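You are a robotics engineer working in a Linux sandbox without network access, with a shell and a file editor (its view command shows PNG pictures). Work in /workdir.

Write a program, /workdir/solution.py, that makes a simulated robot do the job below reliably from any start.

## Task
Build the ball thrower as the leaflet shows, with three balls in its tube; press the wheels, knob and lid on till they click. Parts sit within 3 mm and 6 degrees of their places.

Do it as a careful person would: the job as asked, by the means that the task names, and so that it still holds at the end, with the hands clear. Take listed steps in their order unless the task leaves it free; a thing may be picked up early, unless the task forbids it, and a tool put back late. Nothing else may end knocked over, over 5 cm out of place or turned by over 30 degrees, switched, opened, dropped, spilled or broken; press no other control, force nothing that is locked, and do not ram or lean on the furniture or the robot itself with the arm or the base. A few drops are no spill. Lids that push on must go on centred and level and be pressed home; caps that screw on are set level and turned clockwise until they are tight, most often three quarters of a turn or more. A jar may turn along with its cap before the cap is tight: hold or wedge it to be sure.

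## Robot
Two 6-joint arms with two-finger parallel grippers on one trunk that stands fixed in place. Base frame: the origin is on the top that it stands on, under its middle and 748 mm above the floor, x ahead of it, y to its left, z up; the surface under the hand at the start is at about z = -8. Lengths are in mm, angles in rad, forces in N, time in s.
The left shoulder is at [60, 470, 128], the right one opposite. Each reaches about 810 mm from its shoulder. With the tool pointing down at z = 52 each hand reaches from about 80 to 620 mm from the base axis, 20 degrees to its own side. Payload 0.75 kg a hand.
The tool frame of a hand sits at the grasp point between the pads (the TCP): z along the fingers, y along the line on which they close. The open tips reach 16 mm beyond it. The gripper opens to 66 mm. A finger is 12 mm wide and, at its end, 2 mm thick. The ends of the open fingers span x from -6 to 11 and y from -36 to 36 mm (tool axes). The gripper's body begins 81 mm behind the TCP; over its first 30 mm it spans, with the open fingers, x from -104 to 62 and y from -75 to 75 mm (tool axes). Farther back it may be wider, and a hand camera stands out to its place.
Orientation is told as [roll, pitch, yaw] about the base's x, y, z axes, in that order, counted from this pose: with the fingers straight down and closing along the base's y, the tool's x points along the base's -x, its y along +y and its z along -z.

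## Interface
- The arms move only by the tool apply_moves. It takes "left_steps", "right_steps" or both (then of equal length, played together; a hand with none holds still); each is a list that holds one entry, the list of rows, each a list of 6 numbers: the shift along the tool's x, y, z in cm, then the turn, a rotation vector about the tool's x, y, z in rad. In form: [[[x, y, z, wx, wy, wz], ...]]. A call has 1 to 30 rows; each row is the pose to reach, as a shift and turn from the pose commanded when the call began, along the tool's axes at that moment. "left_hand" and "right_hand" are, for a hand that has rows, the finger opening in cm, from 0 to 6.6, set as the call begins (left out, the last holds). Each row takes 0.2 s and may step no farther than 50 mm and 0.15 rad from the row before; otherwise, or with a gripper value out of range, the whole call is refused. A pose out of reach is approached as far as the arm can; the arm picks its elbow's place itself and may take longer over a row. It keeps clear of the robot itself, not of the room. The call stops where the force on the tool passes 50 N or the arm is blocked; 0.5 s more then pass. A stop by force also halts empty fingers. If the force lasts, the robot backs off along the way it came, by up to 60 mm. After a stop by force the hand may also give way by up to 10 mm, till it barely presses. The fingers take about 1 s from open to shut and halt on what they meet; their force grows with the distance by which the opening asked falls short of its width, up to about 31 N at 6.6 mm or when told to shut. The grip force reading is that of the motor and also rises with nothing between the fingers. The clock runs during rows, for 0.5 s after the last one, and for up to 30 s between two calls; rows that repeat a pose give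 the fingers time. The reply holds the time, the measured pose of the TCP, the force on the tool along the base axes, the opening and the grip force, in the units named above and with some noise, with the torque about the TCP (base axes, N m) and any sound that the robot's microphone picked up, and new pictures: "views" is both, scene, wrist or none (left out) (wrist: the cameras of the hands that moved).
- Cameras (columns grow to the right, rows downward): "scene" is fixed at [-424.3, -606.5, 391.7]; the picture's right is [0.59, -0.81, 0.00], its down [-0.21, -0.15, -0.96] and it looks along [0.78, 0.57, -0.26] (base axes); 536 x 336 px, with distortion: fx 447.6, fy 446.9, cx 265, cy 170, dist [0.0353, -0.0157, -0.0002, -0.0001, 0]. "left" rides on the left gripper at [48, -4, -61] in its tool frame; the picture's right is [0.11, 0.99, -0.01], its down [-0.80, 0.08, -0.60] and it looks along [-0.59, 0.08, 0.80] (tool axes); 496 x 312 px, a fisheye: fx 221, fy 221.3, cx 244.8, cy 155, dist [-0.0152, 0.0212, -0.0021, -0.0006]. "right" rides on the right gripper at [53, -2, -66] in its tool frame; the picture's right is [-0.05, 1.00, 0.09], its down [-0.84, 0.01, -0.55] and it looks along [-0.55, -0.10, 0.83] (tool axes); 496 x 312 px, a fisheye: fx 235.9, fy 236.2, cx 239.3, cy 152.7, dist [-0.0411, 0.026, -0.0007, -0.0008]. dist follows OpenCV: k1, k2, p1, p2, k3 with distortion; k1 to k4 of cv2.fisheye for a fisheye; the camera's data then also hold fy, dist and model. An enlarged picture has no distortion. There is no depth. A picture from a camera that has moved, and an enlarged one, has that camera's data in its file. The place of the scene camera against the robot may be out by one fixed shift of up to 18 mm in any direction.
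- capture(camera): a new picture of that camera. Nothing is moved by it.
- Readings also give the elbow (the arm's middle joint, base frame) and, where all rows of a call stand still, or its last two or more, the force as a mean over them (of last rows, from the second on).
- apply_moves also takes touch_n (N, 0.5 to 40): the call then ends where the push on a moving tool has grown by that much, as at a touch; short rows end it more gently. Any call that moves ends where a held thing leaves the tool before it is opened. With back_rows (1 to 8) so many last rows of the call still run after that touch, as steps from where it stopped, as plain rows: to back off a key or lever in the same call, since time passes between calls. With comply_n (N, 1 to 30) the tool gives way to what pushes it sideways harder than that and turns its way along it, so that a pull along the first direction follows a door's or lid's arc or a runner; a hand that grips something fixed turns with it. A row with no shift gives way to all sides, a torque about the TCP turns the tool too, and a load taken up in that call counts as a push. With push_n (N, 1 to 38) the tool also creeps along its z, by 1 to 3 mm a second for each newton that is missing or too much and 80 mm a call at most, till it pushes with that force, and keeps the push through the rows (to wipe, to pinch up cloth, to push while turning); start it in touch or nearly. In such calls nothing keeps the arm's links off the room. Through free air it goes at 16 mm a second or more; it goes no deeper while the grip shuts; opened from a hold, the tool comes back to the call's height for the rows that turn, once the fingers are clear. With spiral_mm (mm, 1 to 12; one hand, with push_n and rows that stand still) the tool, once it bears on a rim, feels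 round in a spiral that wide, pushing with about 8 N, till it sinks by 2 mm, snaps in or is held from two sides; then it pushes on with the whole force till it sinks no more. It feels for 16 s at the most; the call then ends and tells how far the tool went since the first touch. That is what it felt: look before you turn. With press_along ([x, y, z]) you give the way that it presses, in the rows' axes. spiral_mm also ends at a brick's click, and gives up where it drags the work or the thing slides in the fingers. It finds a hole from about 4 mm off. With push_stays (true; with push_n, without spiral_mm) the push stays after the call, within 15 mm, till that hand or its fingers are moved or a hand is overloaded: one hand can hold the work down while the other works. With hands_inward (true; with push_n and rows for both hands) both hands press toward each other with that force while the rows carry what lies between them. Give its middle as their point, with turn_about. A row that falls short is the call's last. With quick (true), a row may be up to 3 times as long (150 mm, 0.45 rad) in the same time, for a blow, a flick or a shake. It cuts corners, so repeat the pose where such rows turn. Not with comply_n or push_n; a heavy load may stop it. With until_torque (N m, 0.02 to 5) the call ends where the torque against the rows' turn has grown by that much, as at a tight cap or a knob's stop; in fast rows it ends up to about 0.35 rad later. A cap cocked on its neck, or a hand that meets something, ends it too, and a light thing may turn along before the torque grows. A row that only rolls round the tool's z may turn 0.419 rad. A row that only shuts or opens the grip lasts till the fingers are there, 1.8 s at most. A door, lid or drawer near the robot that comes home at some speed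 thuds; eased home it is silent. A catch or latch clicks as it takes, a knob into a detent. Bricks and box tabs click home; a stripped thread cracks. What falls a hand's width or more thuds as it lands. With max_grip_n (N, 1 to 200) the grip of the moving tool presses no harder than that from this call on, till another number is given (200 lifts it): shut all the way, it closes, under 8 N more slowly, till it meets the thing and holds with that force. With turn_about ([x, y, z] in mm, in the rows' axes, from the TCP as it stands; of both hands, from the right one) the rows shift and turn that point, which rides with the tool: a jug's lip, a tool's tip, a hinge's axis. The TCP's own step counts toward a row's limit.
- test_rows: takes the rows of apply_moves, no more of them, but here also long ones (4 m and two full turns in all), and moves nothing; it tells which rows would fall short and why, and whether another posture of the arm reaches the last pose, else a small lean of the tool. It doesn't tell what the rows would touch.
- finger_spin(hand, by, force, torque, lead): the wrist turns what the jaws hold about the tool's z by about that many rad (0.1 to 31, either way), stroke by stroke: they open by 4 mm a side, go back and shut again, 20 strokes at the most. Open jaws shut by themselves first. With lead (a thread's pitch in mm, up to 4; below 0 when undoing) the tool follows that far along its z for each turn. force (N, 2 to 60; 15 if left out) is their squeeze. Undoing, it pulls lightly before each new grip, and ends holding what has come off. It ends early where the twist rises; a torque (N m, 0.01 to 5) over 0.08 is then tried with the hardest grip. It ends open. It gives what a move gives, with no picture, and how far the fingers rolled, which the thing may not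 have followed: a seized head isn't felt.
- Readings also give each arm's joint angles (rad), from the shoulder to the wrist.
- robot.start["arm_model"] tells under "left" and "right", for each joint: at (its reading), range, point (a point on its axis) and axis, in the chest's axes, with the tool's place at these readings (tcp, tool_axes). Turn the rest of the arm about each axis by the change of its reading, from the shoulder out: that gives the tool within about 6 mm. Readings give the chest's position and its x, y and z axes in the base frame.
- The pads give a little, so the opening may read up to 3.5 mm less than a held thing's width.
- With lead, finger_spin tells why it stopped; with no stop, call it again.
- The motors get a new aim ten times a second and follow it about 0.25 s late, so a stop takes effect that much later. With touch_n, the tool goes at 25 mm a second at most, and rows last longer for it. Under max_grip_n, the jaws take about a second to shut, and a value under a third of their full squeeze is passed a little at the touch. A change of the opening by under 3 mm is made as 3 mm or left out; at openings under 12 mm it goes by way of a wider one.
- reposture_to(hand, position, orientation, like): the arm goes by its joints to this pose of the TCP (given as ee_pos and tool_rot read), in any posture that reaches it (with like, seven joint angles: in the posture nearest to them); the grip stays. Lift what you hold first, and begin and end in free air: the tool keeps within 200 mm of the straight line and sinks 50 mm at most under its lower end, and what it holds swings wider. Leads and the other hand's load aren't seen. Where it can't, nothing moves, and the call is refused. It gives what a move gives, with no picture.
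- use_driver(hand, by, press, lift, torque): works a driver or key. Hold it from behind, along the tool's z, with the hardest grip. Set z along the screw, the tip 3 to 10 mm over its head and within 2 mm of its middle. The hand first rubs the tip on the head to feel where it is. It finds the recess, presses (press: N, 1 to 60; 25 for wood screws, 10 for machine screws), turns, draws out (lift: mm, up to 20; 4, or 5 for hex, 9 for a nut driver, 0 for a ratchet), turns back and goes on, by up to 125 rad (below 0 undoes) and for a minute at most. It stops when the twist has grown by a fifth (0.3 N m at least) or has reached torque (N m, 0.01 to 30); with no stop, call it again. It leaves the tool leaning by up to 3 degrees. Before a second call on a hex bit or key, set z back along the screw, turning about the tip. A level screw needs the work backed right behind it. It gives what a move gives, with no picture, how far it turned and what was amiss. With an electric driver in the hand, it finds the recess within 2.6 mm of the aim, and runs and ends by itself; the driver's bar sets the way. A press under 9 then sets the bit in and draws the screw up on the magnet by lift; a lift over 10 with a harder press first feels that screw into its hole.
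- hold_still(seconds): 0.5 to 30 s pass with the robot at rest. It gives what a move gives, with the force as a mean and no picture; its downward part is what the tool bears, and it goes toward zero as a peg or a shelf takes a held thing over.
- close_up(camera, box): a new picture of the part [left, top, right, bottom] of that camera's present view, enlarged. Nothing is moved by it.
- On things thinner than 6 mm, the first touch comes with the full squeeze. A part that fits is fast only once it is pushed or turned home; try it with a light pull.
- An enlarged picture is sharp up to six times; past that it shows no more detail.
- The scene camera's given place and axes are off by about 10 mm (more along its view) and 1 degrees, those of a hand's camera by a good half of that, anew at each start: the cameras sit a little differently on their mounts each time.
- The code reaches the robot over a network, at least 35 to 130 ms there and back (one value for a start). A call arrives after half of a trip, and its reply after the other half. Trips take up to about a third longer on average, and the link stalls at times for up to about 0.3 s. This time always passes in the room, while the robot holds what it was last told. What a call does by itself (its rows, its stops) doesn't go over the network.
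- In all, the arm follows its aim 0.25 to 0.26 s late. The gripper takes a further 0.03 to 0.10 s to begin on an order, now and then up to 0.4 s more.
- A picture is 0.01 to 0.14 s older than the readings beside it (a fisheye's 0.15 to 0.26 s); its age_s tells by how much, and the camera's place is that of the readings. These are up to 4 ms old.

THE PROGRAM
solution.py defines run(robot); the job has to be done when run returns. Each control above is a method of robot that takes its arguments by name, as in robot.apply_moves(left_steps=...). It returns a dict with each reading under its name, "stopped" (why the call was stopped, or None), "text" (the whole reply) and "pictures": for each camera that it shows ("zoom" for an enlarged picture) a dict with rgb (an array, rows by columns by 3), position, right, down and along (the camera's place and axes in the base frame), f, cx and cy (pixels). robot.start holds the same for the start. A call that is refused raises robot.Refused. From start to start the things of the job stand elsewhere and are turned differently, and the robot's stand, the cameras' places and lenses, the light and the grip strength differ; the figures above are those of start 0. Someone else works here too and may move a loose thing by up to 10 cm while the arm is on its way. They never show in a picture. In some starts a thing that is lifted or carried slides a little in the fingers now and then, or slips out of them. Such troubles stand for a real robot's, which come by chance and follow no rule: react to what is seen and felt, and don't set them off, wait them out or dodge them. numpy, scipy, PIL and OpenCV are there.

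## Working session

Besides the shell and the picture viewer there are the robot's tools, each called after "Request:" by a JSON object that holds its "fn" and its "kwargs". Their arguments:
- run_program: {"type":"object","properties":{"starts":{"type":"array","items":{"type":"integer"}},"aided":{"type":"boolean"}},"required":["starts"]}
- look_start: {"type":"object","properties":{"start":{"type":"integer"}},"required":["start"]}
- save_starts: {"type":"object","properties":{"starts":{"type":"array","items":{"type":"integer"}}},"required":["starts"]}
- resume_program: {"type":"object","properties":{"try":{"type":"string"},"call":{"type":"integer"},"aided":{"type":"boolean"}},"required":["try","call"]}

Start 0 reads:
t: 0.0
left_ee_pos: [344.8, 72.4, 223.0]
left_tool_rot: [0.014, 0.01, -0.006]
left_force: [0.6, -0.4, 0.6]
left_ft_torque: [0.01, -0.01, 0.03]
left_grip_width: 66.0
left_grasp_force: 0.1
left_joint angles: [0.949, 0.513, 0.0, 0.846, 0.0, 1.799, 0.944]
left_elbow: [176.0, 308.0, 359.8]
right_ee_pos: [395.2, -469.5, 219.9]
right_tool_rot: [-0.002, 0.016, 0.0]
right_force: [0.1, -0.3, -0.9]
right_ft_torque: [0.02, -0.03, 0.01]
right_grip_width: 66.0
right_grasp_force: 0.1
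right_joint angles: [0.003, -0.07, 0.0, 1.679, -0.002, 1.548, 0.002]
right_elbow: [99.1, -470.1, 431.0]
chest position: [0.2, -0.1, 127.8]
chest axes: [[1.0, 0.0, 0.0], [0.0, 1.0, 0.0], [0.0, 0.0, 1.0]]
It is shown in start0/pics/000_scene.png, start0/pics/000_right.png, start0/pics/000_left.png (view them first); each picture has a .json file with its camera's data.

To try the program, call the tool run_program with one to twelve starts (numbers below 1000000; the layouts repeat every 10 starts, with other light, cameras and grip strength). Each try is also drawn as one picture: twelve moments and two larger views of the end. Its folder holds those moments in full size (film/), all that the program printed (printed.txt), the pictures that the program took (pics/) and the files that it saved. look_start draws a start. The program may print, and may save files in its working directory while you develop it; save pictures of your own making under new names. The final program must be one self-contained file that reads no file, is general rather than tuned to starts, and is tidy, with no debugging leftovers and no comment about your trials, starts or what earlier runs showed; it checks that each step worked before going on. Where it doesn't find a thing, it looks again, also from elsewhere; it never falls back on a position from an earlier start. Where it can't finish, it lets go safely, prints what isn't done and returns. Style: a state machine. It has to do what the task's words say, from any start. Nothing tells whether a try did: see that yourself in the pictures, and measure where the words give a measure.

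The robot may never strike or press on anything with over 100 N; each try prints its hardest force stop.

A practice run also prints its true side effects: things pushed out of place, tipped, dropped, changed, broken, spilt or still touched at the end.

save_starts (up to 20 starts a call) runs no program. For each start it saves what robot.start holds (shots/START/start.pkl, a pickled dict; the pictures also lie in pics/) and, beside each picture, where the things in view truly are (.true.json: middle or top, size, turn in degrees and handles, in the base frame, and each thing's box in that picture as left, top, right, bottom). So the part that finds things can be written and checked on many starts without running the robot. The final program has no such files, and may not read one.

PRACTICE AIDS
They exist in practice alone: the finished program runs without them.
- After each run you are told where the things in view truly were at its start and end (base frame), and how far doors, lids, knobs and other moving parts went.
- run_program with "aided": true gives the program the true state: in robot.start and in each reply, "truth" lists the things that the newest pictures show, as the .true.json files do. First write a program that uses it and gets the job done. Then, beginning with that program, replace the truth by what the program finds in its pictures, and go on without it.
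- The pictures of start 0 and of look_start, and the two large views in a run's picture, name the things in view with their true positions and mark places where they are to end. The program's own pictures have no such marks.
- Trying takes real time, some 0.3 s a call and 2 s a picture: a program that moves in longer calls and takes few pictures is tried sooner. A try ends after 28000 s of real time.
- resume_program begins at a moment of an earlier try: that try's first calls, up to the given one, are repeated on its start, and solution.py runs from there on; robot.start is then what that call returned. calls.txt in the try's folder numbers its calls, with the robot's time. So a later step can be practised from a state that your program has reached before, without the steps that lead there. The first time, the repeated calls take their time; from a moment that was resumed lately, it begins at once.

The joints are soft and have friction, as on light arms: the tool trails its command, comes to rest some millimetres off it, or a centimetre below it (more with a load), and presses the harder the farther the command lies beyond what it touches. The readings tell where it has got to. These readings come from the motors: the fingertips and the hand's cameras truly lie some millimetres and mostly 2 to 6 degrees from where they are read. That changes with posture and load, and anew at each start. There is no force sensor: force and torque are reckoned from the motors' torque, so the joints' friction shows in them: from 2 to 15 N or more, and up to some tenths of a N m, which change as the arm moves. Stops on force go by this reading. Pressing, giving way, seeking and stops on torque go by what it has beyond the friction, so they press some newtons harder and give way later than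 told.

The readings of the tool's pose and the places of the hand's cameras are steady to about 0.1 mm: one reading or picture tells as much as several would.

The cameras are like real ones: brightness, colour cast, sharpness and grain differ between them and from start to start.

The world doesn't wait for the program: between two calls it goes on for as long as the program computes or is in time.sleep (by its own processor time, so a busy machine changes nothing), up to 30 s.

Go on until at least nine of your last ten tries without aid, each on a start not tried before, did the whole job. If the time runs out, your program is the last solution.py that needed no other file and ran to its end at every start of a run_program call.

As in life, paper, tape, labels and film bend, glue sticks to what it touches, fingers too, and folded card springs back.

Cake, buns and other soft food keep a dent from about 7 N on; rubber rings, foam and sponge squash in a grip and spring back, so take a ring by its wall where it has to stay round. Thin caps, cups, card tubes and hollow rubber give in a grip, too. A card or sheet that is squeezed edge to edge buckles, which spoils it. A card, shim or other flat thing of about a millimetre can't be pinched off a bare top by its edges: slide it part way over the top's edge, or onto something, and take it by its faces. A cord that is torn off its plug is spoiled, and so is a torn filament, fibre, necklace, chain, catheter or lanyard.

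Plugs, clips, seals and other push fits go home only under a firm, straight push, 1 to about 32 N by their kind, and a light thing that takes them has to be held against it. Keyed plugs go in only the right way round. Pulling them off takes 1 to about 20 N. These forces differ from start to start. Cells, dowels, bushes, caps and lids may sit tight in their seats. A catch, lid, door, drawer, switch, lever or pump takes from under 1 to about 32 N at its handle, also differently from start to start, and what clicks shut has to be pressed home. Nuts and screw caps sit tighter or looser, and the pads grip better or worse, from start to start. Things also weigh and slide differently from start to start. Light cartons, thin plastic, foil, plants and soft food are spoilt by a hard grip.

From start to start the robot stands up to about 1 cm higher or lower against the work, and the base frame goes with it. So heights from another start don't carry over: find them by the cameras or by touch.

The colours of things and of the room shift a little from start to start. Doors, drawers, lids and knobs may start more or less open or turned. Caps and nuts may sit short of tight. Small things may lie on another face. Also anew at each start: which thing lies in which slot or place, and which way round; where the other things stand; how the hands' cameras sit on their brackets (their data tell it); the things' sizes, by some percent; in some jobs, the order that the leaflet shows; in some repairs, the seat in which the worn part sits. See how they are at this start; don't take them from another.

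```bash
cd /workdir; ls -laR . | head -50; cat start0/pics/*.json; nproc; free -g; python3 -c "import cv2, numpy, scipy; print(cv2.__version__, numpy.__version__, scipy.__version__)"; python3 --version
```

```text
.:
total 16
drwxr-xr-x  4 agent agent 4096 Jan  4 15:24 .
drwxr-xr-x 22 root  root  4096 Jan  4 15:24 ..
drwxr-xr-x  2 agent agent 4096 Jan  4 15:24 pics
drwxr-xr-x  3 agent agent 4096 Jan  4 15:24 start0

./pics:
total 8
drwxr-xr-x 2 agent agent 4096 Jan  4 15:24 .
drwxr-xr-x 4 agent agent 4096 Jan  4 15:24 ..

./start0:
total 12
drwxr-xr-x 3 agent agent 4096 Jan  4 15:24 .
drwxr-xr-x 4 agent agent 4096 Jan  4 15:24 ..
drwxr-xr-x 2 agent agent 4096 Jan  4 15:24 pics

./start0/pics:
total 728
drwxr-xr-x 2 agent agent   4096 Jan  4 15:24 .
drwxr-xr-x 3 agent agent   4096 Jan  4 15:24 ..
-rw-r--r-- 1 agent agent    272 Jan  1  1970 000_left.json
-rw-r--r-- 1 agent agent 222524 Jan  1  1970 000_left.png
-rw-r--r-- 1 agent agent    273 Jan  1  1970 000_right.json
-rw-r--r-- 1 agent agent 220287 Jan  1  1970 000_right.png
-rw-r--r-- 1 agent agent    277 Jan  1  1970 000_scene.json
-rw-r--r-- 1 agent agent 275397 Jan  1  1970 000_scene.png
{"position": [297.1, 67.9, 284.4], "right": [-0.1058, 0.9941, 0.0263], "down": [0.8037, 0.0698, 0.5909], "along": [0.5855, 0.0836, -0.8063], "f": 221.0, "cx": 244.8, "cy": 155.0, "fy": 221.3, "dist": [-0.0152, 0.0212, -0.0021, -0.0006], "model": "fisheye", "age_s": 0.175}{"position": [344.0, -472.3, 286.2], "right": [0.0437, 0.9951, -0.0892], "down": [0.8451, 0.0108, 0.5345], "along": [0.5329, -0.0988, -0.8404], "f": 235.9, "cx": 239.3, "cy": 152.7, "fy": 236.2, "dist": [-0.0411, 0.026, -0.0007, -0.0008], "model": "fisheye", "age_s": 0.23}{"position": [-424.3, -606.5, 391.7], "right": [0.5859, -0.8104, 0.0], "down": [-0.2128, -0.1539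, -0.9649], "along": [0.7819, 0.5653, -0.2626], "f": 447.6, "cx": 265.0, "cy": 170.0, "fy": 446.9, "dist": [0.0353, -0.0157, -0.0002, -0.0001, 0], "model": "radial", "age_s": 0.092}2
               total        used        free      shared  buff/cache   available
Mem:               3           0           3           0           0           3
Swap:              0           0           0
4.12.0 2.3.5 1.16.1
Python 3.13.15
```

View /workdir/start0/pics/000_scene.png

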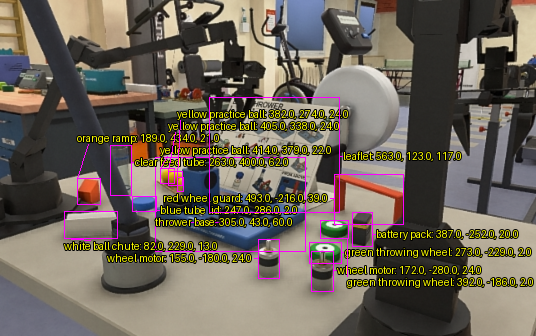

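View /workdir/start0/pics/000_right.png

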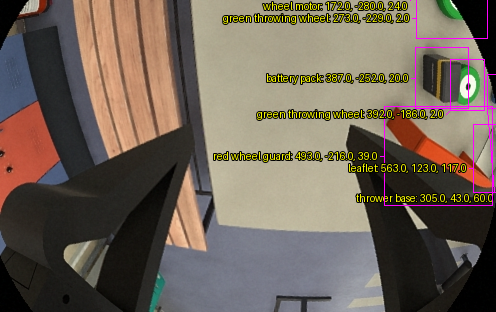

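View /workdir/start0/pics/000_left.png

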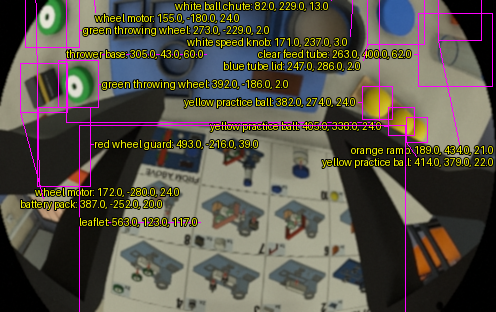

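Request:
{"fn": "save_starts", "kwargs": {"starts": [0,1,2,3,4,5,6,7,8,9,10,11,12,13,14,15,16,17,18,19]}}

```text
shots/0: start.pkl, pics/000_scene.true.json, pics/000_right.true.json, pics/000_left.true.json
shots/1: start.pkl, pics/000_scene.true.json, pics/000_right.true.json, pics/000_left.true.json
shots/2: start.pkl, pics/000_scene.true.json, pics/000_right.true.json, pics/000_left.true.json
shots/3: start.pkl, pics/000_scene.true.json, pics/000_right.true.json, pics/000_left.true.json
shots/4: start.pkl, pics/000_scene.true.json, pics/000_right.true.json, pics/000_left.true.json
shots/5: start.pkl, pics/000_scene.true.json, pics/000_right.true.json, pics/000_left.true.json
shots/6: start.pkl, pics/000_scene.true.json, pics/000_right.true.json, pics/000_left.true.json
shots/7: start.pkl, pics/000_scene.true.json, pics/000_right.true.json, pics/000_left.true.json
shots/8: start.pkl, pics/000_scene.true.json, pics/000_right.true.json, pics/000_left.true.json
shots/9: start.pkl, pics/000_scene.true.json, pics/000_right.true.json, pics/000_left.true.json
shots/10: start.pkl, pics/000_scene.true.json, pics/000_right.true.json, pics/000_left.true.json
shots/11: start.pkl, pics/000_scene.true.json, pics/000_right.true.json, pics/000_left.true.json
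shots/12: start.pkl, pics/000_scene.true.json, pics/000_right.true.json, pics/000_left.true.json
shots/13: start.pkl, pics/000_scene.true.json, pics/000_right.true.json, pics/000_left.true.json
shots/14: start.pkl, pics/000_scene.true.json, pics/000_right.true.json, pics/000_left.true.json
shots/15: start.pkl, pics/000_scene.true.json, pics/000_right.true.json, pics/000_left.true.json
shots/16: start.pkl, pics/000_scene.true.json, pics/000_right.true.json, pics/000_left.true.json
shots/17: start.pkl, pics/000_scene.true.json, pics/000_right.true.json, pics/000_left.true.json
shots/18: start.pkl, pics/000_scene.true.json, pics/000_right.true.json, pics/000_left.true.json
shots/19: start.pkl, pics/000_scene.true.json, pics/000_right.true.json, pics/000_left.true.json
```

```bash
cd /workdir; ls -R shots/0; cat shots/0/pics/000_scene.true.json; echo; cat shots/0/pics/000_left.true.json; echo; python3 -c "
import pickle
d=pickle.load(open('shots/0/start.pkl','rb'))
for k,v in d.items():
    if k=='pictures':
        for c,p in v.items():
            print(c,{a:(b if a!='rgb' else b.shape) for a,b in p.items()})
    else: print(k,v)
"
```

```text
shots/0:
pics
start.pkl

shots/0/pics:
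000_left.json
000_left.png
000_left.true.json
000_right.json
000_right.png
000_right.true.json
000_scene.json
000_scene.png
000_scene.true.json
{"time_s": 0.0, "things": [{"name": "thrower base", "centre": [305.0, 43.0, 60.0], "size": [288.0, 214.0, 135.0], "yaw": -91.0, "tilt": 0, "foot_top_z": [-8.0, 127.0], "box": [155, 157, 305, 251]}, {"name": "white ball chute", "centre": [82.0, 229.0, 13.0], "size": [128.0, 36.0, 42.0], "yaw": -42.0, "tilt": 0, "foot_top_z": [-8.0, 34.0], "box": [64, 211, 117, 238]}, {"name": "wheel motor", "centre": [155.0, -180.0, 24.0], "size": [36.0, 36.0, 64.0], "yaw": -113.0, "tilt": 0, "foot_top_z": [-8.0, 56.0], "box": [258, 239, 279, 278]}, {"name": "wheel motor", "centre": [172.0, -280.0, 24.0], "size": [36.0, 36.0, 64.0], "yaw": -99.0, "tilt": 0, "foot_top_z": [-8.0, 56.0], "box": [311, 251, 333, 291]}, {"name": "orange ramp", "centre": [189.0, 434.0, 21.0], "size": [34.0, 43.0, 58.0], "yaw": 17.0, "tilt": 0, "foot_top_z": [-8.0, 50.0], "box": [77, 178, 100, 204]}, {"name": "red wheel guard", "centre": [493.0, -216.0, 39.0], "size": [32.0, 194.0, 93.0], "yaw": -19.0, "tilt": 0, "foot_top_z": [-8.0, 85.0], "box": [334, 174, 403, 224]}, {"name": "battery pack", "centre": [387.0, -252.0, 20.0], "size": [51.0, 30.0, 56.0], "yaw": -168.0, "tilt": 0, "foot_top_z": [-8.0, 48.0], "box": [352, 212, 372, 246]}, {"name": "clear feed tube", "centre": [263.0, 400.0, 62.0], "size": [52.0, 52.0, 139.0], "yaw": -96.0, "tilt": 0, "foot_top_z": [-8.0, 131.0], "box": [110, 145, 131, 195]}, {"name": "yellow practice ball", "centre": [414.0, 379.0, 22.0], "size": [43.0, 43.0, 43.0], "yaw": 27.0, "tilt": 6, "foot_top_z": [-2.0, 47.0], "box": [160, 168, 174, 183]}, {"name": "yellow practice ball", "centre": [405.0, 338.0, 24.0], "size": [43.0, 43.0, 43.0], "yaw":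 119.0, "tilt": 0, "foot_top_z": [2.0, 45.0], "box": [168, 171, 182, 185]}, {"name": "yellow practice ball", "centre": [382.0, 274.0, 24.0], "size": [43.0, 43.0, 43.0], "yaw": -115.0, "tilt": 0, "foot_top_z": [2.0, 45.0], "box": [177, 177, 183, 191]}, {"name": "green throwing wheel", "centre": [273.0, -229.0, 2.0], "size": [60.0, 60.0, 19.0], "yaw": -109.0, "tilt": 0, "foot_top_z": [-8.0, 11.0], "box": [309, 242, 341, 263]}, {"name": "green throwing wheel", "centre": [392.0, -186.0, 2.0], "size": [60.0, 60.0, 19.0], "yaw": -106.0, "tilt": 0, "foot_top_z": [-8.0, 11.0], "box": [320, 220, 348, 238]}, {"name": "white speed knob", "centre": [171.0, 237.0, 3.0], "size": [30.0, 30.0, 21.0], "yaw": -53.0, "tilt": 0, "foot_top_z": [-8.0, 14.0]}, {"name": "blue tube lid", "centre": [247.0, 286.0, 2.0], "size": [61.0, 61.0, 20.0], "yaw": -75.0, "tilt": 0, "foot_top_z": [-8.0, 12.0], "box": [132, 196, 156, 211]}, {"name": "leaflet", "centre": [563.0, 123.0, 117.0], "size": [395.0, 181.0, 249.0], "yaw": -96.0, "tilt": 0, "foot_top_z": [-8.0, 242.0], "box": [209, 97, 339, 212]}]}
{"time_s": 0.0, "things": [{"name": "thrower base", "centre": [305.0, 43.0, 60.0], "size": [288.0, 214.0, 135.0], "yaw": -91.0, "tilt": 0, "foot_top_z": [-8.0, 127.0], "box": [66, -66, 379, 122]}, {"name": "white ball chute", "centre": [82.0, 229.0, 13.0], "size": [128.0, 36.0, 42.0], "yaw": -42.0, "tilt": 0, "foot_top_z": [-8.0, 34.0], "box": [335, -88, 377, -62]}, {"name": "wheel motor", "centre": [155.0, -180.0, 24.0], "size": [36.0, 36.0, 64.0], "yaw": -113.0, "tilt": 0, "foot_top_z": [-8.0, 56.0], "box": [55, -67, 91, -40]}, {"name": "wheel motor", "centre": [172.0, -280.0, 24.0], "size": [36.0, 36.0, 64.0], "yaw": -99.0, "tilt": 0, "foot_top_z": [-8.0, 56.0], "box": [35, -38, 44, -24]}, {"name": "orange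 ramp", "centre": [189.0, 434.0, 21.0], "size": [34.0, 43.0, 58.0], "yaw": 17.0, "tilt": 0, "foot_top_z": [-8.0, 50.0], "box": [438, -10, 481, 40]}, {"name": "red wheel guard", "centre": [493.0, -216.0, 39.0], "size": [32.0, 194.0, 93.0], "yaw": -19.0, "tilt": 0, "foot_top_z": [-8.0, 85.0], "box": [37, 107, 90, 186]}, {"name": "battery pack", "centre": [387.0, -252.0, 20.0], "size": [51.0, 30.0, 56.0], "yaw": -168.0, "tilt": 0, "foot_top_z": [-8.0, 48.0], "box": [20, 63, 67, 112]}, {"name": "clear feed tube", "centre": [263.0, 400.0, 62.0], "size": [52.0, 52.0, 139.0], "yaw": -96.0, "tilt": 0, "foot_top_z": [-8.0, 131.0], "box": [418, 13, 492, 86]}, {"name": "yellow practice ball", "centre": [414.0, 379.0, 22.0], "size": [43.0, 43.0, 43.0], "yaw": 27.0, "tilt": 6, "foot_top_z": [-2.0, 47.0], "box": [406, 117, 427, 142]}, {"name": "yellow practice ball", "centre": [405.0, 338.0, 24.0], "size": [43.0, 43.0, 43.0], "yaw": 119.0, "tilt": 0, "foot_top_z": [2.0, 45.0], "box": [388, 107, 414, 135]}, {"name": "yellow practice ball", "centre": [382.0, 274.0, 24.0], "size": [43.0, 43.0, 43.0], "yaw": -115.0, "tilt": 0, "foot_top_z": [2.0, 45.0], "box": [362, 86, 392, 119]}, {"name": "green throwing wheel", "centre": [273.0, -229.0, 2.0], "size": [60.0, 60.0, 19.0], "yaw": -109.0, "tilt": 0, "foot_top_z": [-8.0, 11.0], "box": [25, -17, 79, 47]}, {"name": "green throwing wheel", "centre": [392.0, -186.0, 2.0], "size": [60.0, 60.0, 19.0], "yaw": -106.0, "tilt": 0, "foot_top_z": [-8.0, 11.0], "box": [58, 60, 98, 107]}, {"name": "white speed knob", "centre": [171.0, 237.0, 3.0], "size": [30.0, 30.0, 21.0], "yaw": -53.0, "tilt": 0, "foot_top_z": [-8.0, 14.0], "box": [354, -63, 398, -24]}, {"name": "blue tube lid", "centre": [247.0, 286.0, 2.0], "size": [61.0, 61.0, 20.0], "yaw": -75.0,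 "tilt": 0, "foot_top_z": [-8.0, 12.0], "box": [367, -15, 424, 44]}, {"name": "leaflet", "centre": [563.0, 123.0, 117.0], "size": [395.0, 181.0, 249.0], "yaw": -96.0, "tilt": 0, "foot_top_z": [-8.0, 242.0], "box": [79, 125, 405, 320]}]}
stopped None
text t: 0.0
left_ee_pos: [344.8, 72.4, 223.0]
left_tool_rot: [0.014, 0.01, -0.006]
left_force: [0.6, -0.4, 0.6]
left_ft_torque: [0.01, -0.01, 0.03]
left_grip_width: 66.0
left_grasp_force: 0.1
left_joint angles: [0.949, 0.513, 0.0, 0.846, 0.0, 1.799, 0.944]
left_elbow: [176.0, 308.0, 359.8]
right_ee_pos: [395.2, -469.5, 219.9]
right_tool_rot: [-0.002, 0.016, 0.0]
right_force: [0.1, -0.3, -0.9]
right_ft_torque: [0.02, -0.03, 0.01]
right_grip_width: 66.0
right_grasp_force: 0.1
right_joint angles: [0.003, -0.07, 0.0, 1.679, -0.002, 1.548, 0.002]
right_elbow: [99.1, -470.1, 431.0]
chest position: [0.2, -0.1, 127.8]
chest axes: [[1.0, 0.0, 0.0], [0.0, 1.0, 0.0], [0.0, 0.0, 1.0]]
t 0.0
left_ee_pos [344.8, 72.4, 223.0]
left_tool_rot [0.014, 0.01, -0.006]
left_force [0.6, -0.4, 0.6]
left_ft_torque [0.01, -0.01, 0.03]
left_grip_width 66.0
left_grasp_force 0.1
left_joint angles [0.949, 0.513, 0.0, 0.846, 0.0, 1.799, 0.944]
left_elbow [176.0, 308.0, 359.8]
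right_ee_pos [395.2, -469.5, 219.9]
right_tool_rot [-0.002, 0.016, 0.0]
right_force [0.1, -0.3, -0.9]
right_ft_torque [0.02, -0.03, 0.01]
right_grip_width 66.0
right_grasp_force 0.1
right_joint angles [0.003, -0.07, 0.0, 1.679, -0.002, 1.548, 0.002]
right_elbow [99.1, -470.1, 431.0]
chest position [0.2, -0.1, 127.8]
chest axes [[1.0, 0.0, 0.0], [0.0, 1.0, 0.0], [0.0, 0.0, 1.0]]
scene {'position': array([-424.3, -606.5,  391.7]), 'right': array([ 0.5859, -0.8104,  0.    ]), 'down': array([-0.2128, -0.1539, -0.9649]), 'along': array([ 0.7819,  0.5653, -0.2626]), 'f': 447.6, 'cx': 265.0, 'cy': 170.0, 'fy': 446.9, 'dist': array([ 0.0353, -0.0157, -0.0002, -0.0001,  0.    ]), 'model': 'radial', 'age_s': 0.092, 'rgb': (336, 536, 3)}
right {'position': array([ 344. , -472.3,  286.2]), 'right': array([ 0.0437,  0.9951, -0.0892]), 'down': array([0.8451, 0.0108, 0.5345]), 'along': array([ 0.5329, -0.0988, -0.8404]), 'f': 235.9, 'cx': 239.3, 'cy': 152.7, 'fy': 236.2, 'dist': array([-0.0411,  0.026 , -0.0007, -0.0008]), 'model': 'fisheye', 'age_s': 0.23, 'rgb': (312, 496, 3)}
left {'position': array([297.1,  67.9, 284.4]), 'right': array([-0.1058,  0.9941,  0.0263]), 'down': array([0.8037, 0.0698, 0.5909]), 'along': array([ 0.5855,  0.0836, -0.8063]), 'f': 221.0, 'cx': 244.8, 'cy': 155.0, 'fy': 221.3, 'dist': array([-0.0152,  0.0212, -0.0021, -0.0006]), 'model': 'fisheye', 'age_s': 0.175, 'rgb': (312, 496, 3)}
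arm_model {'left': {'at': [0.94963, 0.51382, 0.0, 0.84648, 0.00035, 1.79943, 0.94352], 'range': [[-3.05433, 3.05433], [-1.81514, 1.22173], [0.0, 0.0], [0.03491, 3.10669], [-3.05433, 3.05433], [-1.8326, 2.19911], [-3.05433, 3.05433]], 'point': [[60.0, 470.0, -48.0], [60.0, 470.0, 0.0], [60.0, 470.0, 0.0], [176.0, 307.9, 232.0], [289.8, 148.9, 273.8], [346.7, 69.4, 294.7], [345.6, 70.9, 190.0]], 'axis': [[0.0, 0.0, -1.0], [0.8132, 0.582, 0.0], [0.0, 0.0, 0.0], [0.8132, 0.582, 0.0], [-0.5692, 0.7952, -0.2089], [0.8132, 0.5819, -0.0004], [0.0108, -0.0145, 0.9998]], 'slides': [False, False, False, False, False, False, False], 'tcp': [344.7, 72.3, 95.0], 'tool_axes': [[-0.9999, 0.0053, 0.0101], [0.0055, 0.9999, 0.0144], [-0.01, 0.0145, -0.9998]]}, 'right': {'at': [0.00279, -0.06912, 0.0, 1.67866, -0.00157, 1.54881, 0.00157], 'range': [[-3.05433, 3.05433], [-1.81514, 1.22173], [0.0, 0.0], [0.03491, 3.10669], [-3.05433, 3.05433], [-1.8326, 2.19911], [-3.05433, 3.05433]], 'point': [[60.0, -470.0, -48.0], [60.0, -470.0, 0.0], [60.0, -470.0, 0.0], [98.7, -469.9, 303.4], [298.5, -469.3, 295.7], [398.5, -469.1, 291.8], [396.7, -469.2, 187.1]], 'axis': [[0.0, 0.0, 1.0], [-0.0028, 1.0, 0.0], [0.0, 0.0, 0.0], [-0.0028, 1.0, 0.0], [0.9992, 0.0028, -0.0387], [-0.0028, 1.0, -0.0015], [-0.0167, -0.0015, -0.9999]], 'slides': [False, False, False, False, False, False, False], 'tcp': [395.2, -469.4, 92.1], 'tool_axes': [[-0.9999, -0.0004, 0.0159], [-0.0005, 1.0, -0.0015], [-0.0159, -0.0015, -0.9999]]}}
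```

View /workdir/shots/0/pics/000_scene.png

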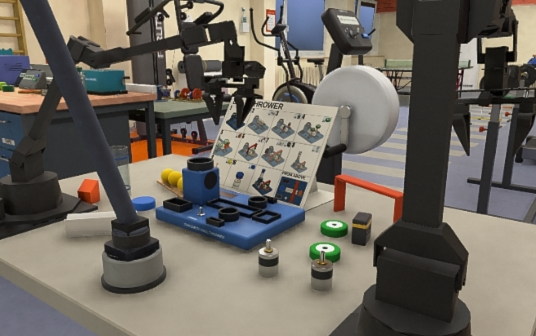

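```bash
cd /workdir; mkdir -p tmp; cat > tmp/mont.py <<'E'
import sys,cv2,numpy as np
def mont(files,out,cols=3,scale=1.0):
    ims=[cv2.imread(f) if isinstance(f,str) else f for f in files]
    ims=[cv2.resize(i,None,fx=scale,fy=scale,interpolation=cv2.INTER_CUBIC if scale>1 else cv2.INTER_AREA) for i in ims]
    h=max(i.shape[0] for i in ims);w=max(i.shape[1] for i in ims)
    rows=(len(ims)+cols-1)//cols
    M=np.zeros((rows*h,cols*w,3),np.uint8)
    for k,i in enumerate(ims):
        M[k//cols*h:k//cols*h+i.shape[0],k%cols*w:k%cols*w+i.shape[1]]=i
        if isinstance(files[k],str):
            cv2.putText(M,'/'.join(files[k].split('/')[-3:]),(k%cols*w+3,k//cols*h+12),0,0.4,(0,255,255),1)
    cv2.imwrite(out,M)
if __name__=='__main__':
    mont(sys.argv[4:],sys.argv[1],int(sys.argv[2]),float(sys.argv[3]))
E
python3 tmp/mont.py tmp/scenes.png 3 1 shots/{0,1,2,3,4,5,6,7,8,9,10,11}/pics/000_scene.png
python3 tmp/mont.py tmp/lefts.png 3 1 shots/{0,1,2,3,4,5,6,7,8,9,10,11}/pics/000_left.png
python3 tmp/mont.py tmp/rights.png 3 1 shots/{0,1,2,3,4,5,6,7,8,9,10,11}/pics/000_right.png
python3 -c "
import json,pickle
for s in range(20):
    T={}
    for c in ['scene','left','right']:
        for t in json.load(open(f'shots/{s}/pics/000_{c}.true.json'))['things']:
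            T[(t['name'],tuple(t['centre']))]=t
    d=pickle.load(open(f'shots/{s}/start.pkl','rb'))
    print('START',s,d['left_ee_pos'],d['right_ee_pos'],d['pictures']['scene']['position'])
    if s<12:
      for k in sorted(T): t=T[k];print('  ',t['name'],t['centre'],t['size'],t['yaw'],t['tilt'],t['foot_top_z'])
"
```

```text
START 0 [344.8, 72.4, 223.0] [395.2, -469.5, 219.9] [-424.3 -606.5  391.7]
   battery pack [387.0, -252.0, 20.0] [51.0, 30.0, 56.0] -168.0 0 [-8.0, 48.0]
   blue tube lid [247.0, 286.0, 2.0] [61.0, 61.0, 20.0] -75.0 0 [-8.0, 12.0]
   clear feed tube [263.0, 400.0, 62.0] [52.0, 52.0, 139.0] -96.0 0 [-8.0, 131.0]
   green throwing wheel [273.0, -229.0, 2.0] [60.0, 60.0, 19.0] -109.0 0 [-8.0, 11.0]
   green throwing wheel [392.0, -186.0, 2.0] [60.0, 60.0, 19.0] -106.0 0 [-8.0, 11.0]
   leaflet [563.0, 123.0, 117.0] [395.0, 181.0, 249.0] -96.0 0 [-8.0, 242.0]
   orange ramp [189.0, 434.0, 21.0] [34.0, 43.0, 58.0] 17.0 0 [-8.0, 50.0]
   red wheel guard [493.0, -216.0, 39.0] [32.0, 194.0, 93.0] -19.0 0 [-8.0, 85.0]
   thrower base [305.0, 43.0, 60.0] [288.0, 214.0, 135.0] -91.0 0 [-8.0, 127.0]
   wheel motor [155.0, -180.0, 24.0] [36.0, 36.0, 64.0] -113.0 0 [-8.0, 56.0]
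   wheel motor [172.0, -280.0, 24.0] [36.0, 36.0, 64.0] -99.0 0 [-8.0, 56.0]
   white ball chute [82.0, 229.0, 13.0] [128.0, 36.0, 42.0] -42.0 0 [-8.0, 34.0]
   white speed knob [171.0, 237.0, 3.0] [30.0, 30.0, 21.0] -53.0 0 [-8.0, 14.0]
   yellow practice ball [382.0, 274.0, 24.0] [43.0, 43.0, 43.0] -115.0 0 [2.0, 45.0]
   yellow practice ball [405.0, 338.0, 24.0] [43.0, 43.0, 43.0] 119.0 0 [2.0, 45.0]
   yellow practice ball [414.0, 379.0, 22.0] [43.0, 43.0, 43.0] 27.0 6 [-2.0, 47.0]
START 1 [335.7, 248.2, 227.8] [395.3, -470.5, 221.3] [-580.5  849.8  650.8]
   ball holder [376.0, 310.0, 3.0] [194.0, 48.0, 14.0] -98.0 0 [-4.0, 10.0]
   battery pack [96.0, 317.0, 23.0] [50.0, 29.0, 55.0] -64.0 0 [-4.0, 50.0]
   blue tube lid [285.0, 329.0, 6.0] [60.0, 60.0, 19.0] -93.0 0 [-4.0, 15.0]
   clear feed tube [260.0, 420.0, 64.0] [51.0, 51.0, 136.0] -107.0 0 [-4.0, 132.0]
   green throwing wheel [316.0, -179.0, 5.0] [59.0, 59.0, 19.0] -124.0 0 [-4.0, 15.0]
   green throwing wheel [390.0, -149.0, 5.0] [59.0, 59.0, 19.0] -76.0 0 [-4.0, 15.0]
   orange ramp [458.0, -252.0, 24.0] [34.0, 42.0, 57.0] -96.0 0 [-4.0, 53.0]
   red wheel guard [543.0, -209.0, 42.0] [31.0, 191.0, 91.0] -2.0 0 [-4.0, 87.0]
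   thrower base [342.0, 44.0, 62.0] [283.0, 210.0, 132.0] -88.0 0 [-4.0, 128.0]
   wheel motor [184.0, -56.0, 27.0] [36.0, 36.0, 63.0] -82.0 0 [-4.0, 59.0]
   wheel motor [199.0, -125.0, 27.0] [36.0, 36.0, 63.0] -107.0 0 [-4.0, 59.0]
   white ball chute [174.0, 281.0, 16.0] [126.0, 36.0, 41.0] -94.0 0 [-4.0, 37.0]
   white speed knob [280.0, 263.0, 6.0] [29.0, 29.0, 21.0] -99.0 0 [-4.0, 17.0]
   yellow practice ball [367.0, 241.0, 28.0] [42.0, 42.0, 42.0] 136.0 0 [7.0, 49.0]
   yellow practice ball [376.0, 310.0, 28.0] [42.0, 42.0, 42.0] -101.0 0 [7.0, 49.0]
   yellow practice ball [386.0, 379.0, 28.0] [42.0, 42.0, 42.0] -98.0 0 [7.0, 49.0]
START 2 [347.1, 59.9, 225.2] [284.5, -209.8, 291.4] [ 100.5  141.8 1060.3]
   battery pack [192.0, -167.0, 22.0] [46.0, 27.0, 50.0] -68.0 0 [-2.0, 47.0]
   blue tube lid [314.0, 272.0, 6.0] [54.0, 54.0, 18.0] -70.0 0 [-2.0, 15.0]
   clear feed tube [357.0, 355.0, 59.0] [47.0, 47.0, 124.0] -119.0 0 [-2.0, 121.0]
   green throwing wheel [260.0, -203.0, 6.0] [53.0, 53.0, 17.0] -106.0 0 [-2.0, 15.0]
   green throwing wheel [339.0, -218.0, 6.0] [53.0, 53.0, 17.0] -106.0 0 [-2.0, 15.0]
   leaflet [621.0, -37.0, 127.0] [411.0, 189.0, 260.0] -93.0 0 [-2.0, 257.0]
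   orange ramp [316.0, -276.0, 23.0] [30.0, 38.0, 51.0] -106.0 0 [-2.0, 49.0]
   red wheel guard [427.0, -271.0, 39.0] [29.0, 173.0, 83.0] 15.0 0 [-2.0, 80.0]
   thrower base [319.0, 36.0, 58.0] [257.0, 191.0, 120.0] -95.0 0 [-2.0, 118.0]
   wheel motor [194.0, -258.0, 26.0] [32.0, 32.0, 57.0] -91.0 0 [-2.0, 55.0]
   wheel motor [271.0, 410.0, 26.0] [32.0, 32.0, 57.0] -74.0 0 [-2.0, 55.0]
   white ball chute [118.0, 221.0, 16.0] [114.0, 32.0, 37.0] -92.0 0 [-2.0, 35.0]
   white speed knob [252.0, 220.0, 7.0] [27.0, 27.0, 19.0] -112.0 0 [-2.0, 17.0]
   yellow practice ball [454.0, 204.0, 26.0] [38.0, 38.0, 38.0] -149.0 0 [7.0, 45.0]
   yellow practice ball [465.0, 271.0, 26.0] [38.0, 38.0, 38.0] -99.0 0 [7.0, 45.0]
   yellow practice ball [476.0, 339.0, 26.0] [38.0, 38.0, 38.0] 75.0 0 [7.0, 45.0]
START 3 [302.0, 183.6, 289.7] [396.7, -470.9, 284.2] [-287.7 -762.5  548.4]
   ball holder [363.0, 301.0, 2.0] [193.0, 48.0, 14.0] -106.0 0 [-5.0, 9.0]
   battery pack [112.0, 345.0, 19.0] [44.0, 26.0, 48.0] -118.0 0 [-5.0, 43.0]
   blue tube lid [244.0, 302.0, 3.0] [53.0, 53.0, 17.0] -77.0 0 [-5.0, 12.0]
   clear feed tube [200.0, 370.0, 55.0] [45.0, 45.0, 120.0] -98.0 0 [-5.0, 115.0]
   green throwing wheel [205.0, -190.0, 3.0] [52.0, 52.0, 17.0] -121.0 0 [-5.0, 11.0]
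   green throwing wheel [287.0, -228.0, 3.0] [52.0, 52.0, 17.0] -139.0 0 [-5.0, 11.0]
   orange ramp [373.0, -265.0, 20.0] [30.0, 37.0, 50.0] -76.0 0 [-5.0, 45.0]
   red wheel guard [436.0, -295.0, 35.0] [28.0, 169.0, 81.0] -2.0 0 [-5.0, 75.0]
   thrower base [292.0, 4.0, 53.0] [250.0, 185.0, 117.0] -108.0 0 [-5.0, 111.0]
   wheel motor [91.0, -49.0, 23.0] [31.0, 31.0, 56.0] -69.0 0 [-5.0, 50.0]
   wheel motor [111.0, -222.0, 23.0] [31.0, 31.0, 56.0] -111.0 0 [-5.0, 50.0]
   white ball chute [88.0, 235.0, 13.0] [111.0, 31.0, 36.0] -44.0 0 [-5.0, 31.0]
   white speed knob [211.0, 221.0, 4.0] [26.0, 26.0, 19.0] -48.0 0 [-5.0, 13.0]
   yellow practice ball [344.0, 234.0, 24.0] [37.0, 37.0, 37.0] 176.0 0 [5.0, 42.0]
   yellow practice ball [363.0, 301.0, 24.0] [37.0, 37.0, 37.0] 94.0 0 [5.0, 42.0]
   yellow practice ball [382.0, 368.0, 24.0] [37.0, 37.0, 37.0] 24.0 0 [5.0, 42.0]
START 4 [315.7, 157.2, 224.1] [395.3, -469.7, 216.8] [ 131.7 -843.   502.2]
   battery pack [433.0, -218.0, 20.0] [48.0, 28.0, 52.0] -6.0 0 [-6.0, 46.0]
   blue tube lid [357.0, 284.0, 3.0] [57.0, 57.0, 19.0] -102.0 0 [-6.0, 13.0]
   clear feed tube [255.0, 444.0, 59.0] [49.0, 49.0, 131.0] -84.0 0 [-6.0, 125.0]
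   green throwing wheel [295.0, -122.0, 3.0] [56.0, 56.0, 18.0] -83.0 0 [-6.0, 12.0]
   green throwing wheel [370.0, -120.0, 3.0] [56.0, 56.0, 18.0] -83.0 0 [-6.0, 12.0]
   leaflet [635.0, 88.0, 118.0] [391.0, 179.0, 247.0] -83.0 0 [-6.0, 241.0]
   orange ramp [162.0, 345.0, 21.0] [32.0, 40.0, 54.0] -169.0 0 [-6.0, 48.0]
   red wheel guard [485.0, -167.0, 38.0] [30.0, 183.0, 87.0] 23.0 0 [-6.0, 81.0]
   thrower base [374.0, 82.0, 57.0] [271.0, 201.0, 127.0] -84.0 0 [-6.0, 121.0]
   wheel motor [165.0, -57.0, 24.0] [34.0, 34.0, 60.0] -66.0 0 [-6.0, 54.0]
   wheel motor [356.0, -214.0, 24.0] [34.0, 34.0, 60.0] -66.0 0 [-6.0, 54.0]
   white ball chute [267.0, 309.0, 14.0] [121.0, 34.0, 39.0] -99.0 0 [-6.0, 33.0]
   white speed knob [343.0, 361.0, 4.0] [28.0, 28.0, 20.0] -82.0 0 [-6.0, 14.0]
   yellow practice ball [423.0, 335.0, 23.0] [40.0, 40.0, 40.0] -69.0 0 [3.0, 44.0]
   yellow practice ball [440.0, 408.0, 23.0] [40.0, 40.0, 40.0] 51.0 0 [3.0, 44.0]
   yellow practice ball [457.0, 481.0, 23.0] [40.0, 40.0, 40.0] 22.0 0 [3.0, 44.0]
START 5 [350.7, 33.0, 222.3] [290.0, -201.7, 311.2] [-409.3 -577.4  323.7]
   battery pack [262.0, -256.0, 20.0] [44.0, 26.0, 48.0] 8.0 0 [-4.0, 44.0]
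   blue tube lid [323.0, 317.0, 4.0] [53.0, 53.0, 17.0] -131.0 0 [-4.0, 13.0]
   clear feed tube [259.0, 337.0, 56.0] [45.0, 45.0, 120.0] -113.0 0 [-4.0, 116.0]
   green throwing wheel [152.0, -177.0, 4.0] [52.0, 52.0, 17.0] -74.0 0 [-4.0, 13.0]
   green throwing wheel [326.0, -193.0, 4.0] [52.0, 52.0, 17.0] -65.0 0 [-4.0, 13.0]
   leaflet [593.0, -53.0, 136.0] [443.0, 203.0, 280.0] -92.0 0 [-4.0, 276.0]
   orange ramp [163.0, 358.0, 21.0] [30.0, 37.0, 50.0] 165.0 0 [-4.0, 46.0]
   red wheel guard [405.0, -261.0, 36.0] [28.0, 169.0, 81.0] -13.0 0 [-4.0, 76.0]
   thrower base [368.0, 1.0, 54.0] [250.0, 185.0, 117.0] -91.0 0 [-4.0, 113.0]
   wheel motor [129.0, -229.0, 24.0] [32.0, 32.0, 56.0] -112.0 0 [-4.0, 51.0]
   wheel motor [199.0, -110.0, 24.0] [32.0, 32.0, 56.0] -79.0 0 [-4.0, 51.0]
   white ball chute [100.0, 135.0, 14.0] [111.0, 32.0, 36.0] -93.0 0 [-4.0, 32.0]
   white speed knob [184.0, 129.0, 5.0] [26.0, 26.0, 19.0] -68.0 0 [-4.0, 14.0]
   yellow practice ball [442.0, 179.0, 23.0] [37.0, 37.0, 37.0] -50.0 0 [5.0, 42.0]
   yellow practice ball [465.0, 247.0, 23.0] [37.0, 37.0, 37.0] -109.0 0 [5.0, 42.0]
   yellow practice ball [488.0, 315.0, 23.0] [37.0, 37.0, 37.0] -109.0 0 [5.0, 42.0]
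START 6 [348.8, 315.6, 227.4] [352.0, -34.2, 224.8] [-649.6 -750.6  629.3]
   ball holder [389.0, 334.0, 4.0] [204.0, 51.0, 14.0] -98.0 0 [-2.0, 11.0]
   battery pack [228.0, 399.0, 23.0] [46.0, 27.0, 50.0] -60.0 0 [-2.0, 48.0]
   blue tube lid [264.0, 295.0, 7.0] [55.0, 55.0, 18.0] -95.0 0 [-2.0, 15.0]
   clear feed tube [291.0, 381.0, 60.0] [47.0, 47.0, 125.0] -72.0 0 [-2.0, 122.0]
   green throwing wheel [270.0, -173.0, 6.0] [54.0, 54.0, 17.0] -111.0 0 [-2.0, 15.0]
   green throwing wheel [360.0, -190.0, 6.0] [54.0, 54.0, 17.0] -107.0 0 [-2.0, 15.0]
   orange ramp [355.0, -255.0, 24.0] [31.0, 38.0, 52.0] -70.0 0 [-2.0, 50.0]
   red wheel guard [493.0, -188.0, 39.0] [29.0, 175.0, 83.0] -40.0 0 [-2.0, 81.0]
   thrower base [259.0, 22.0, 58.0] [259.0, 192.0, 121.0] -89.0 0 [-2.0, 119.0]
   wheel motor [66.0, -117.0, 27.0] [33.0, 33.0, 58.0] -143.0 0 [-2.0, 55.0]
   wheel motor [199.0, -140.0, 27.0] [33.0, 33.0, 58.0] -118.0 0 [-2.0, 55.0]
   white ball chute [186.0, 290.0, 16.0] [115.0, 33.0, 37.0] -85.0 0 [-2.0, 35.0]
   white speed knob [286.0, 225.0, 7.0] [27.0, 27.0, 19.0] -102.0 0 [-2.0, 17.0]
   yellow practice ball [379.0, 261.0, 27.0] [38.0, 38.0, 38.0] -65.0 0 [8.0, 46.0]
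   yellow practice ball [389.0, 334.0, 27.0] [38.0, 38.0, 38.0] 172.0 0 [8.0, 46.0]
   yellow practice ball [400.0, 407.0, 27.0] [38.0, 38.0, 38.0] -98.0 0 [8.0, 46.0]
START 7 [335.0, 306.7, 300.7] [288.2, -5.2, 227.9] [-5.000e-01  9.344e+02  4.296e+02]
   ball holder [418.0, 381.0, 6.0] [203.0, 51.0, 13.0] -74.0 0 [-1.0, 12.0]
   battery pack [269.0, 500.0, 26.0] [48.0, 28.0, 52.0] -126.0 0 [-1.0, 52.0]
   blue tube lid [301.0, 338.0, 9.0] [57.0, 57.0, 19.0] -80.0 0 [-1.0, 18.0]
   clear feed tube [304.0, 423.0, 65.0] [49.0, 49.0, 131.0] -106.0 0 [-1.0, 130.0]
   green throwing wheel [320.0, -120.0, 8.0] [56.0, 56.0, 18.0] -80.0 0 [-1.0, 17.0]
   green throwing wheel [394.0, -92.0, 8.0] [56.0, 56.0, 18.0] -79.0 0 [-1.0, 17.0]
   orange ramp [417.0, -176.0, 27.0] [32.0, 40.0, 54.0] -64.0 0 [-1.0, 54.0]
   red wheel guard [497.0, -137.0, 43.0] [30.0, 183.0, 88.0] 11.0 0 [-1.0, 87.0]
   thrower base [361.0, 104.0, 63.0] [272.0, 201.0, 127.0] -90.0 0 [-1.0, 126.0]
   wheel motor [151.0, 49.0, 30.0] [34.0, 34.0, 60.0] -107.0 0 [-1.0, 60.0]
   wheel motor [313.0, -209.0, 30.0] [34.0, 34.0, 60.0] -128.0 0 [-1.0, 60.0]
   white ball chute [213.0, 352.0, 19.0] [121.0, 34.0, 39.0] -59.0 0 [-1.0, 39.0]
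   white speed knob [335.0, 281.0, 9.0] [28.0, 28.0, 20.0] -79.0 0 [-1.0, 19.0]
   yellow practice ball [397.0, 452.0, 29.0] [40.0, 40.0, 40.0] -74.0 0 [9.0, 49.0]
   yellow practice ball [418.0, 381.0, 29.0] [40.0, 40.0, 40.0] -101.0 0 [9.0, 49.0]
   yellow practice ball [438.0, 311.0, 29.0] [40.0, 40.0, 40.0] -119.0 0 [9.0, 49.0]
START 8 [316.2, 157.6, 257.5] [338.9, -99.9, 251.6] [  -65.3 -1136.3   379.9]
   ball holder [463.0, 259.0, 1.0] [203.0, 51.0, 12.0] -94.0 0 [-5.0, 8.0]
   battery pack [146.0, 275.0, 22.0] [50.0, 29.0, 54.0] -94.0 0 [-5.0, 49.0]
   blue tube lid [354.0, 308.0, 5.0] [59.0, 59.0, 19.0] -90.0 0 [-5.0, 14.0]
   clear feed tube [378.0, 395.0, 63.0] [51.0, 51.0, 135.0] -104.0 0 [-5.0, 130.0]
   green throwing wheel [249.0, -146.0, 5.0] [58.0, 58.0, 19.0] -84.0 0 [-5.0, 14.0]
   green throwing wheel [382.0, -176.0, 5.0] [58.0, 58.0, 19.0] -91.0 0 [-5.0, 14.0]
   orange ramp [202.0, -246.0, 23.0] [33.0, 42.0, 56.0] 79.0 0 [-5.0, 51.0]
   red wheel guard [444.0, -228.0, 40.0] [31.0, 189.0, 91.0] 2.0 0 [-5.0, 86.0]
   thrower base [270.0, 40.0, 61.0] [281.0, 208.0, 131.0] -97.0 0 [-5.0, 126.0]
   wheel motor [163.0, -167.0, 26.0] [35.0, 35.0, 62.0] -112.0 0 [-5.0, 58.0]
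   wheel motor [328.0, -238.0, 26.0] [35.0, 35.0, 62.0] -120.0 0 [-5.0, 58.0]
   white ball chute [282.0, 327.0, 15.0] [125.0, 35.0, 41.0] -86.0 0 [-5.0, 36.0]
   white speed knob [368.0, 235.0, 6.0] [29.0, 29.0, 21.0] -125.0 0 [-5.0, 16.0]
   yellow practice ball [457.0, 186.0, 25.0] [42.0, 42.0, 42.0] -94.0 0 [4.0, 46.0]
   yellow practice ball [463.0, 259.0, 25.0] [42.0, 42.0, 42.0] -94.0 0 [4.0, 46.0]
   yellow practice ball [468.0, 332.0, 25.0] [42.0, 42.0, 42.0] -120.0 0 [4.0, 46.0]
START 9 [364.6, 363.7, 290.9] [351.3, -36.4, 224.5] [-44.1 925.5 484.9]
   ball holder [436.0, 357.0, 2.0] [189.0, 47.0, 14.0] -78.0 0 [-4.0, 9.0]
   battery pack [209.0, 417.0, 21.0] [48.0, 28.0, 52.0] -87.0 0 [-4.0, 47.0]
   blue tube lid [278.0, 350.0, 5.0] [57.0, 57.0, 18.0] -67.0 0 [-4.0, 14.0]
   clear feed tube [301.0, 422.0, 60.0] [48.0, 48.0, 129.0] -111.0 0 [-4.0, 125.0]
   green throwing wheel [246.0, -129.0, 4.0] [56.0, 56.0, 18.0] -77.0 0 [-4.0, 13.0]
   green throwing wheel [378.0, -147.0, 4.0] [56.0, 56.0, 18.0] -108.0 0 [-4.0, 13.0]
   orange ramp [328.0, -200.0, 22.0] [32.0, 40.0, 54.0] -58.0 0 [-4.0, 49.0]
   red wheel guard [484.0, -119.0, 39.0] [30.0, 181.0, 86.0] 10.0 0 [-4.0, 82.0]
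   thrower base [316.0, 47.0, 58.0] [268.0, 199.0, 125.0] -98.0 0 [-4.0, 121.0]
   wheel motor [99.0, -159.0, 25.0] [34.0, 34.0, 60.0] -67.0 0 [-4.0, 55.0]
   wheel motor [113.0, -68.0, 25.0] [34.0, 34.0, 60.0] -98.0 0 [-4.0, 55.0]
   white ball chute [177.0, 274.0, 15.0] [119.0, 34.0, 39.0] -125.0 0 [-4.0, 34.0]
   white speed knob [234.0, 253.0, 5.0] [28.0, 28.0, 20.0] -104.0 0 [-4.0, 15.0]
   yellow practice ball [422.0, 424.0, 26.0] [40.0, 40.0, 40.0] -51.0 0 [6.0, 46.0]
   yellow practice ball [436.0, 357.0, 26.0] [40.0, 40.0, 40.0] -78.0 0 [6.0, 46.0]
   yellow practice ball [450.0, 291.0, 26.0] [40.0, 40.0, 40.0] 167.0 0 [6.0, 46.0]
START 10 [340.8, 89.2, 223.5] [395.2, -469.2, 220.5] [185.2 879.9 395.3]
   battery pack [387.0, -252.0, 20.0] [51.0, 30.0, 56.0] -168.0 0 [-8.0, 48.0]
   blue tube lid [247.0, 286.0, 2.0] [61.0, 61.0, 20.0] -75.0 0 [-8.0, 12.0]
   clear feed tube [263.0, 400.0, 62.0] [52.0, 52.0, 139.0] -96.0 0 [-8.0, 131.0]
   green throwing wheel [273.0, -229.0, 2.0] [60.0, 60.0, 19.0] -109.0 0 [-8.0, 11.0]
   green throwing wheel [392.0, -186.0, 2.0] [60.0, 60.0, 19.0] -106.0 0 [-8.0, 11.0]
   leaflet [563.0, 123.0, 117.0] [395.0, 181.0, 249.0] -96.0 0 [-8.0, 242.0]
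   orange ramp [189.0, 434.0, 21.0] [34.0, 43.0, 58.0] 17.0 0 [-8.0, 50.0]
   red wheel guard [493.0, -216.0, 39.0] [32.0, 194.0, 93.0] -19.0 0 [-8.0, 85.0]
   thrower base [305.0, 43.0, 60.0] [288.0, 214.0, 135.0] -91.0 0 [-8.0, 127.0]
   wheel motor [155.0, -180.0, 24.0] [36.0, 36.0, 64.0] -113.0 0 [-8.0, 56.0]
   wheel motor [172.0, -280.0, 24.0] [36.0, 36.0, 64.0] -99.0 0 [-8.0, 56.0]
   white ball chute [82.0, 229.0, 13.0] [128.0, 36.0, 42.0] -42.0 0 [-8.0, 34.0]
   white speed knob [171.0, 237.0, 3.0] [30.0, 30.0, 21.0] -53.0 0 [-8.0, 14.0]
   yellow practice ball [382.0, 274.0, 24.0] [43.0, 43.0, 43.0] -115.0 0 [2.0, 45.0]
   yellow practice ball [405.0, 338.0, 24.0] [43.0, 43.0, 43.0] 119.0 0 [2.0, 45.0]
   yellow practice ball [414.0, 379.0, 22.0] [43.0, 43.0, 43.0] 27.0 6 [-2.0, 47.0]
START 11 [361.6, 312.4, 228.1] [395.5, -470.6, 222.5] [-379.3  586.7  529.3]
   ball holder [376.0, 310.0, 3.0] [194.0, 48.0, 14.0] -98.0 0 [-4.0, 10.0]
   battery pack [96.0, 317.0, 23.0] [50.0, 29.0, 55.0] -64.0 0 [-4.0, 50.0]
   blue tube lid [285.0, 329.0, 6.0] [60.0, 60.0, 19.0] -93.0 0 [-4.0, 15.0]
   clear feed tube [260.0, 419.0, 64.0] [51.0, 51.0, 136.0] -106.0 0 [-4.0, 132.0]
   green throwing wheel [316.0, -179.0, 5.0] [59.0, 59.0, 19.0] -124.0 0 [-4.0, 15.0]
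   green throwing wheel [390.0, -149.0, 5.0] [59.0, 59.0, 19.0] -76.0 0 [-4.0, 15.0]
   orange ramp [458.0, -252.0, 24.0] [34.0, 42.0, 57.0] -96.0 0 [-4.0, 53.0]
   red wheel guard [543.0, -209.0, 42.0] [31.0, 191.0, 91.0] -2.0 0 [-4.0, 87.0]
   thrower base [342.0, 44.0, 62.0] [283.0, 210.0, 132.0] -88.0 0 [-4.0, 128.0]
   wheel motor [184.0, -56.0, 27.0] [36.0, 36.0, 63.0] -82.0 0 [-4.0, 59.0]
   wheel motor [199.0, -125.0, 27.0] [36.0, 36.0, 63.0] -107.0 0 [-4.0, 59.0]
   white ball chute [174.0, 281.0, 16.0] [126.0, 36.0, 41.0] -94.0 0 [-4.0, 37.0]
   white speed knob [280.0, 263.0, 6.0] [29.0, 29.0, 21.0] -99.0 0 [-4.0, 17.0]
   yellow practice ball [367.0, 241.0, 28.0] [42.0, 42.0, 42.0] 136.0 0 [7.0, 49.0]
   yellow practice ball [376.0, 310.0, 28.0] [42.0, 42.0, 42.0] -101.0 0 [7.0, 49.0]
   yellow practice ball [386.0, 379.0, 28.0] [42.0, 42.0, 42.0] -98.0 0 [7.0, 49.0]
START 12 [339.1, 94.1, 225.7] [313.7, -159.9, 226.2] [  56.3 -798.5  383. ]
START 13 [316.2, 157.1, 258.0] [396.0, -470.6, 252.6] [-392.7 -720.   464.3]
START 14 [316.5, 156.7, 273.1] [396.4, -469.6, 265.8] [-22.9 834.4 476.5]
START 15 [341.4, 86.3, 222.8] [304.1, -179.2, 244.4] [-411.7 -569.3  346.3]
START 16 [366.4, 351.6, 227.4] [289.0, -10.1, 225.2] [ -27.2 1304.   535.6]
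START 17 [340.3, 282.0, 230.1] [288.4, -2.0, 228.0] [ -857.3 -1500.1   884.4]
START 18 [360.3, 209.6, 226.7] [331.7, -119.6, 226.1] [  91.2 -776.   477.1]
START 19 [287.9, 304.2, 315.3] [288.2, -14.7, 224.4] [ 44.2 938.4 502.5]
```

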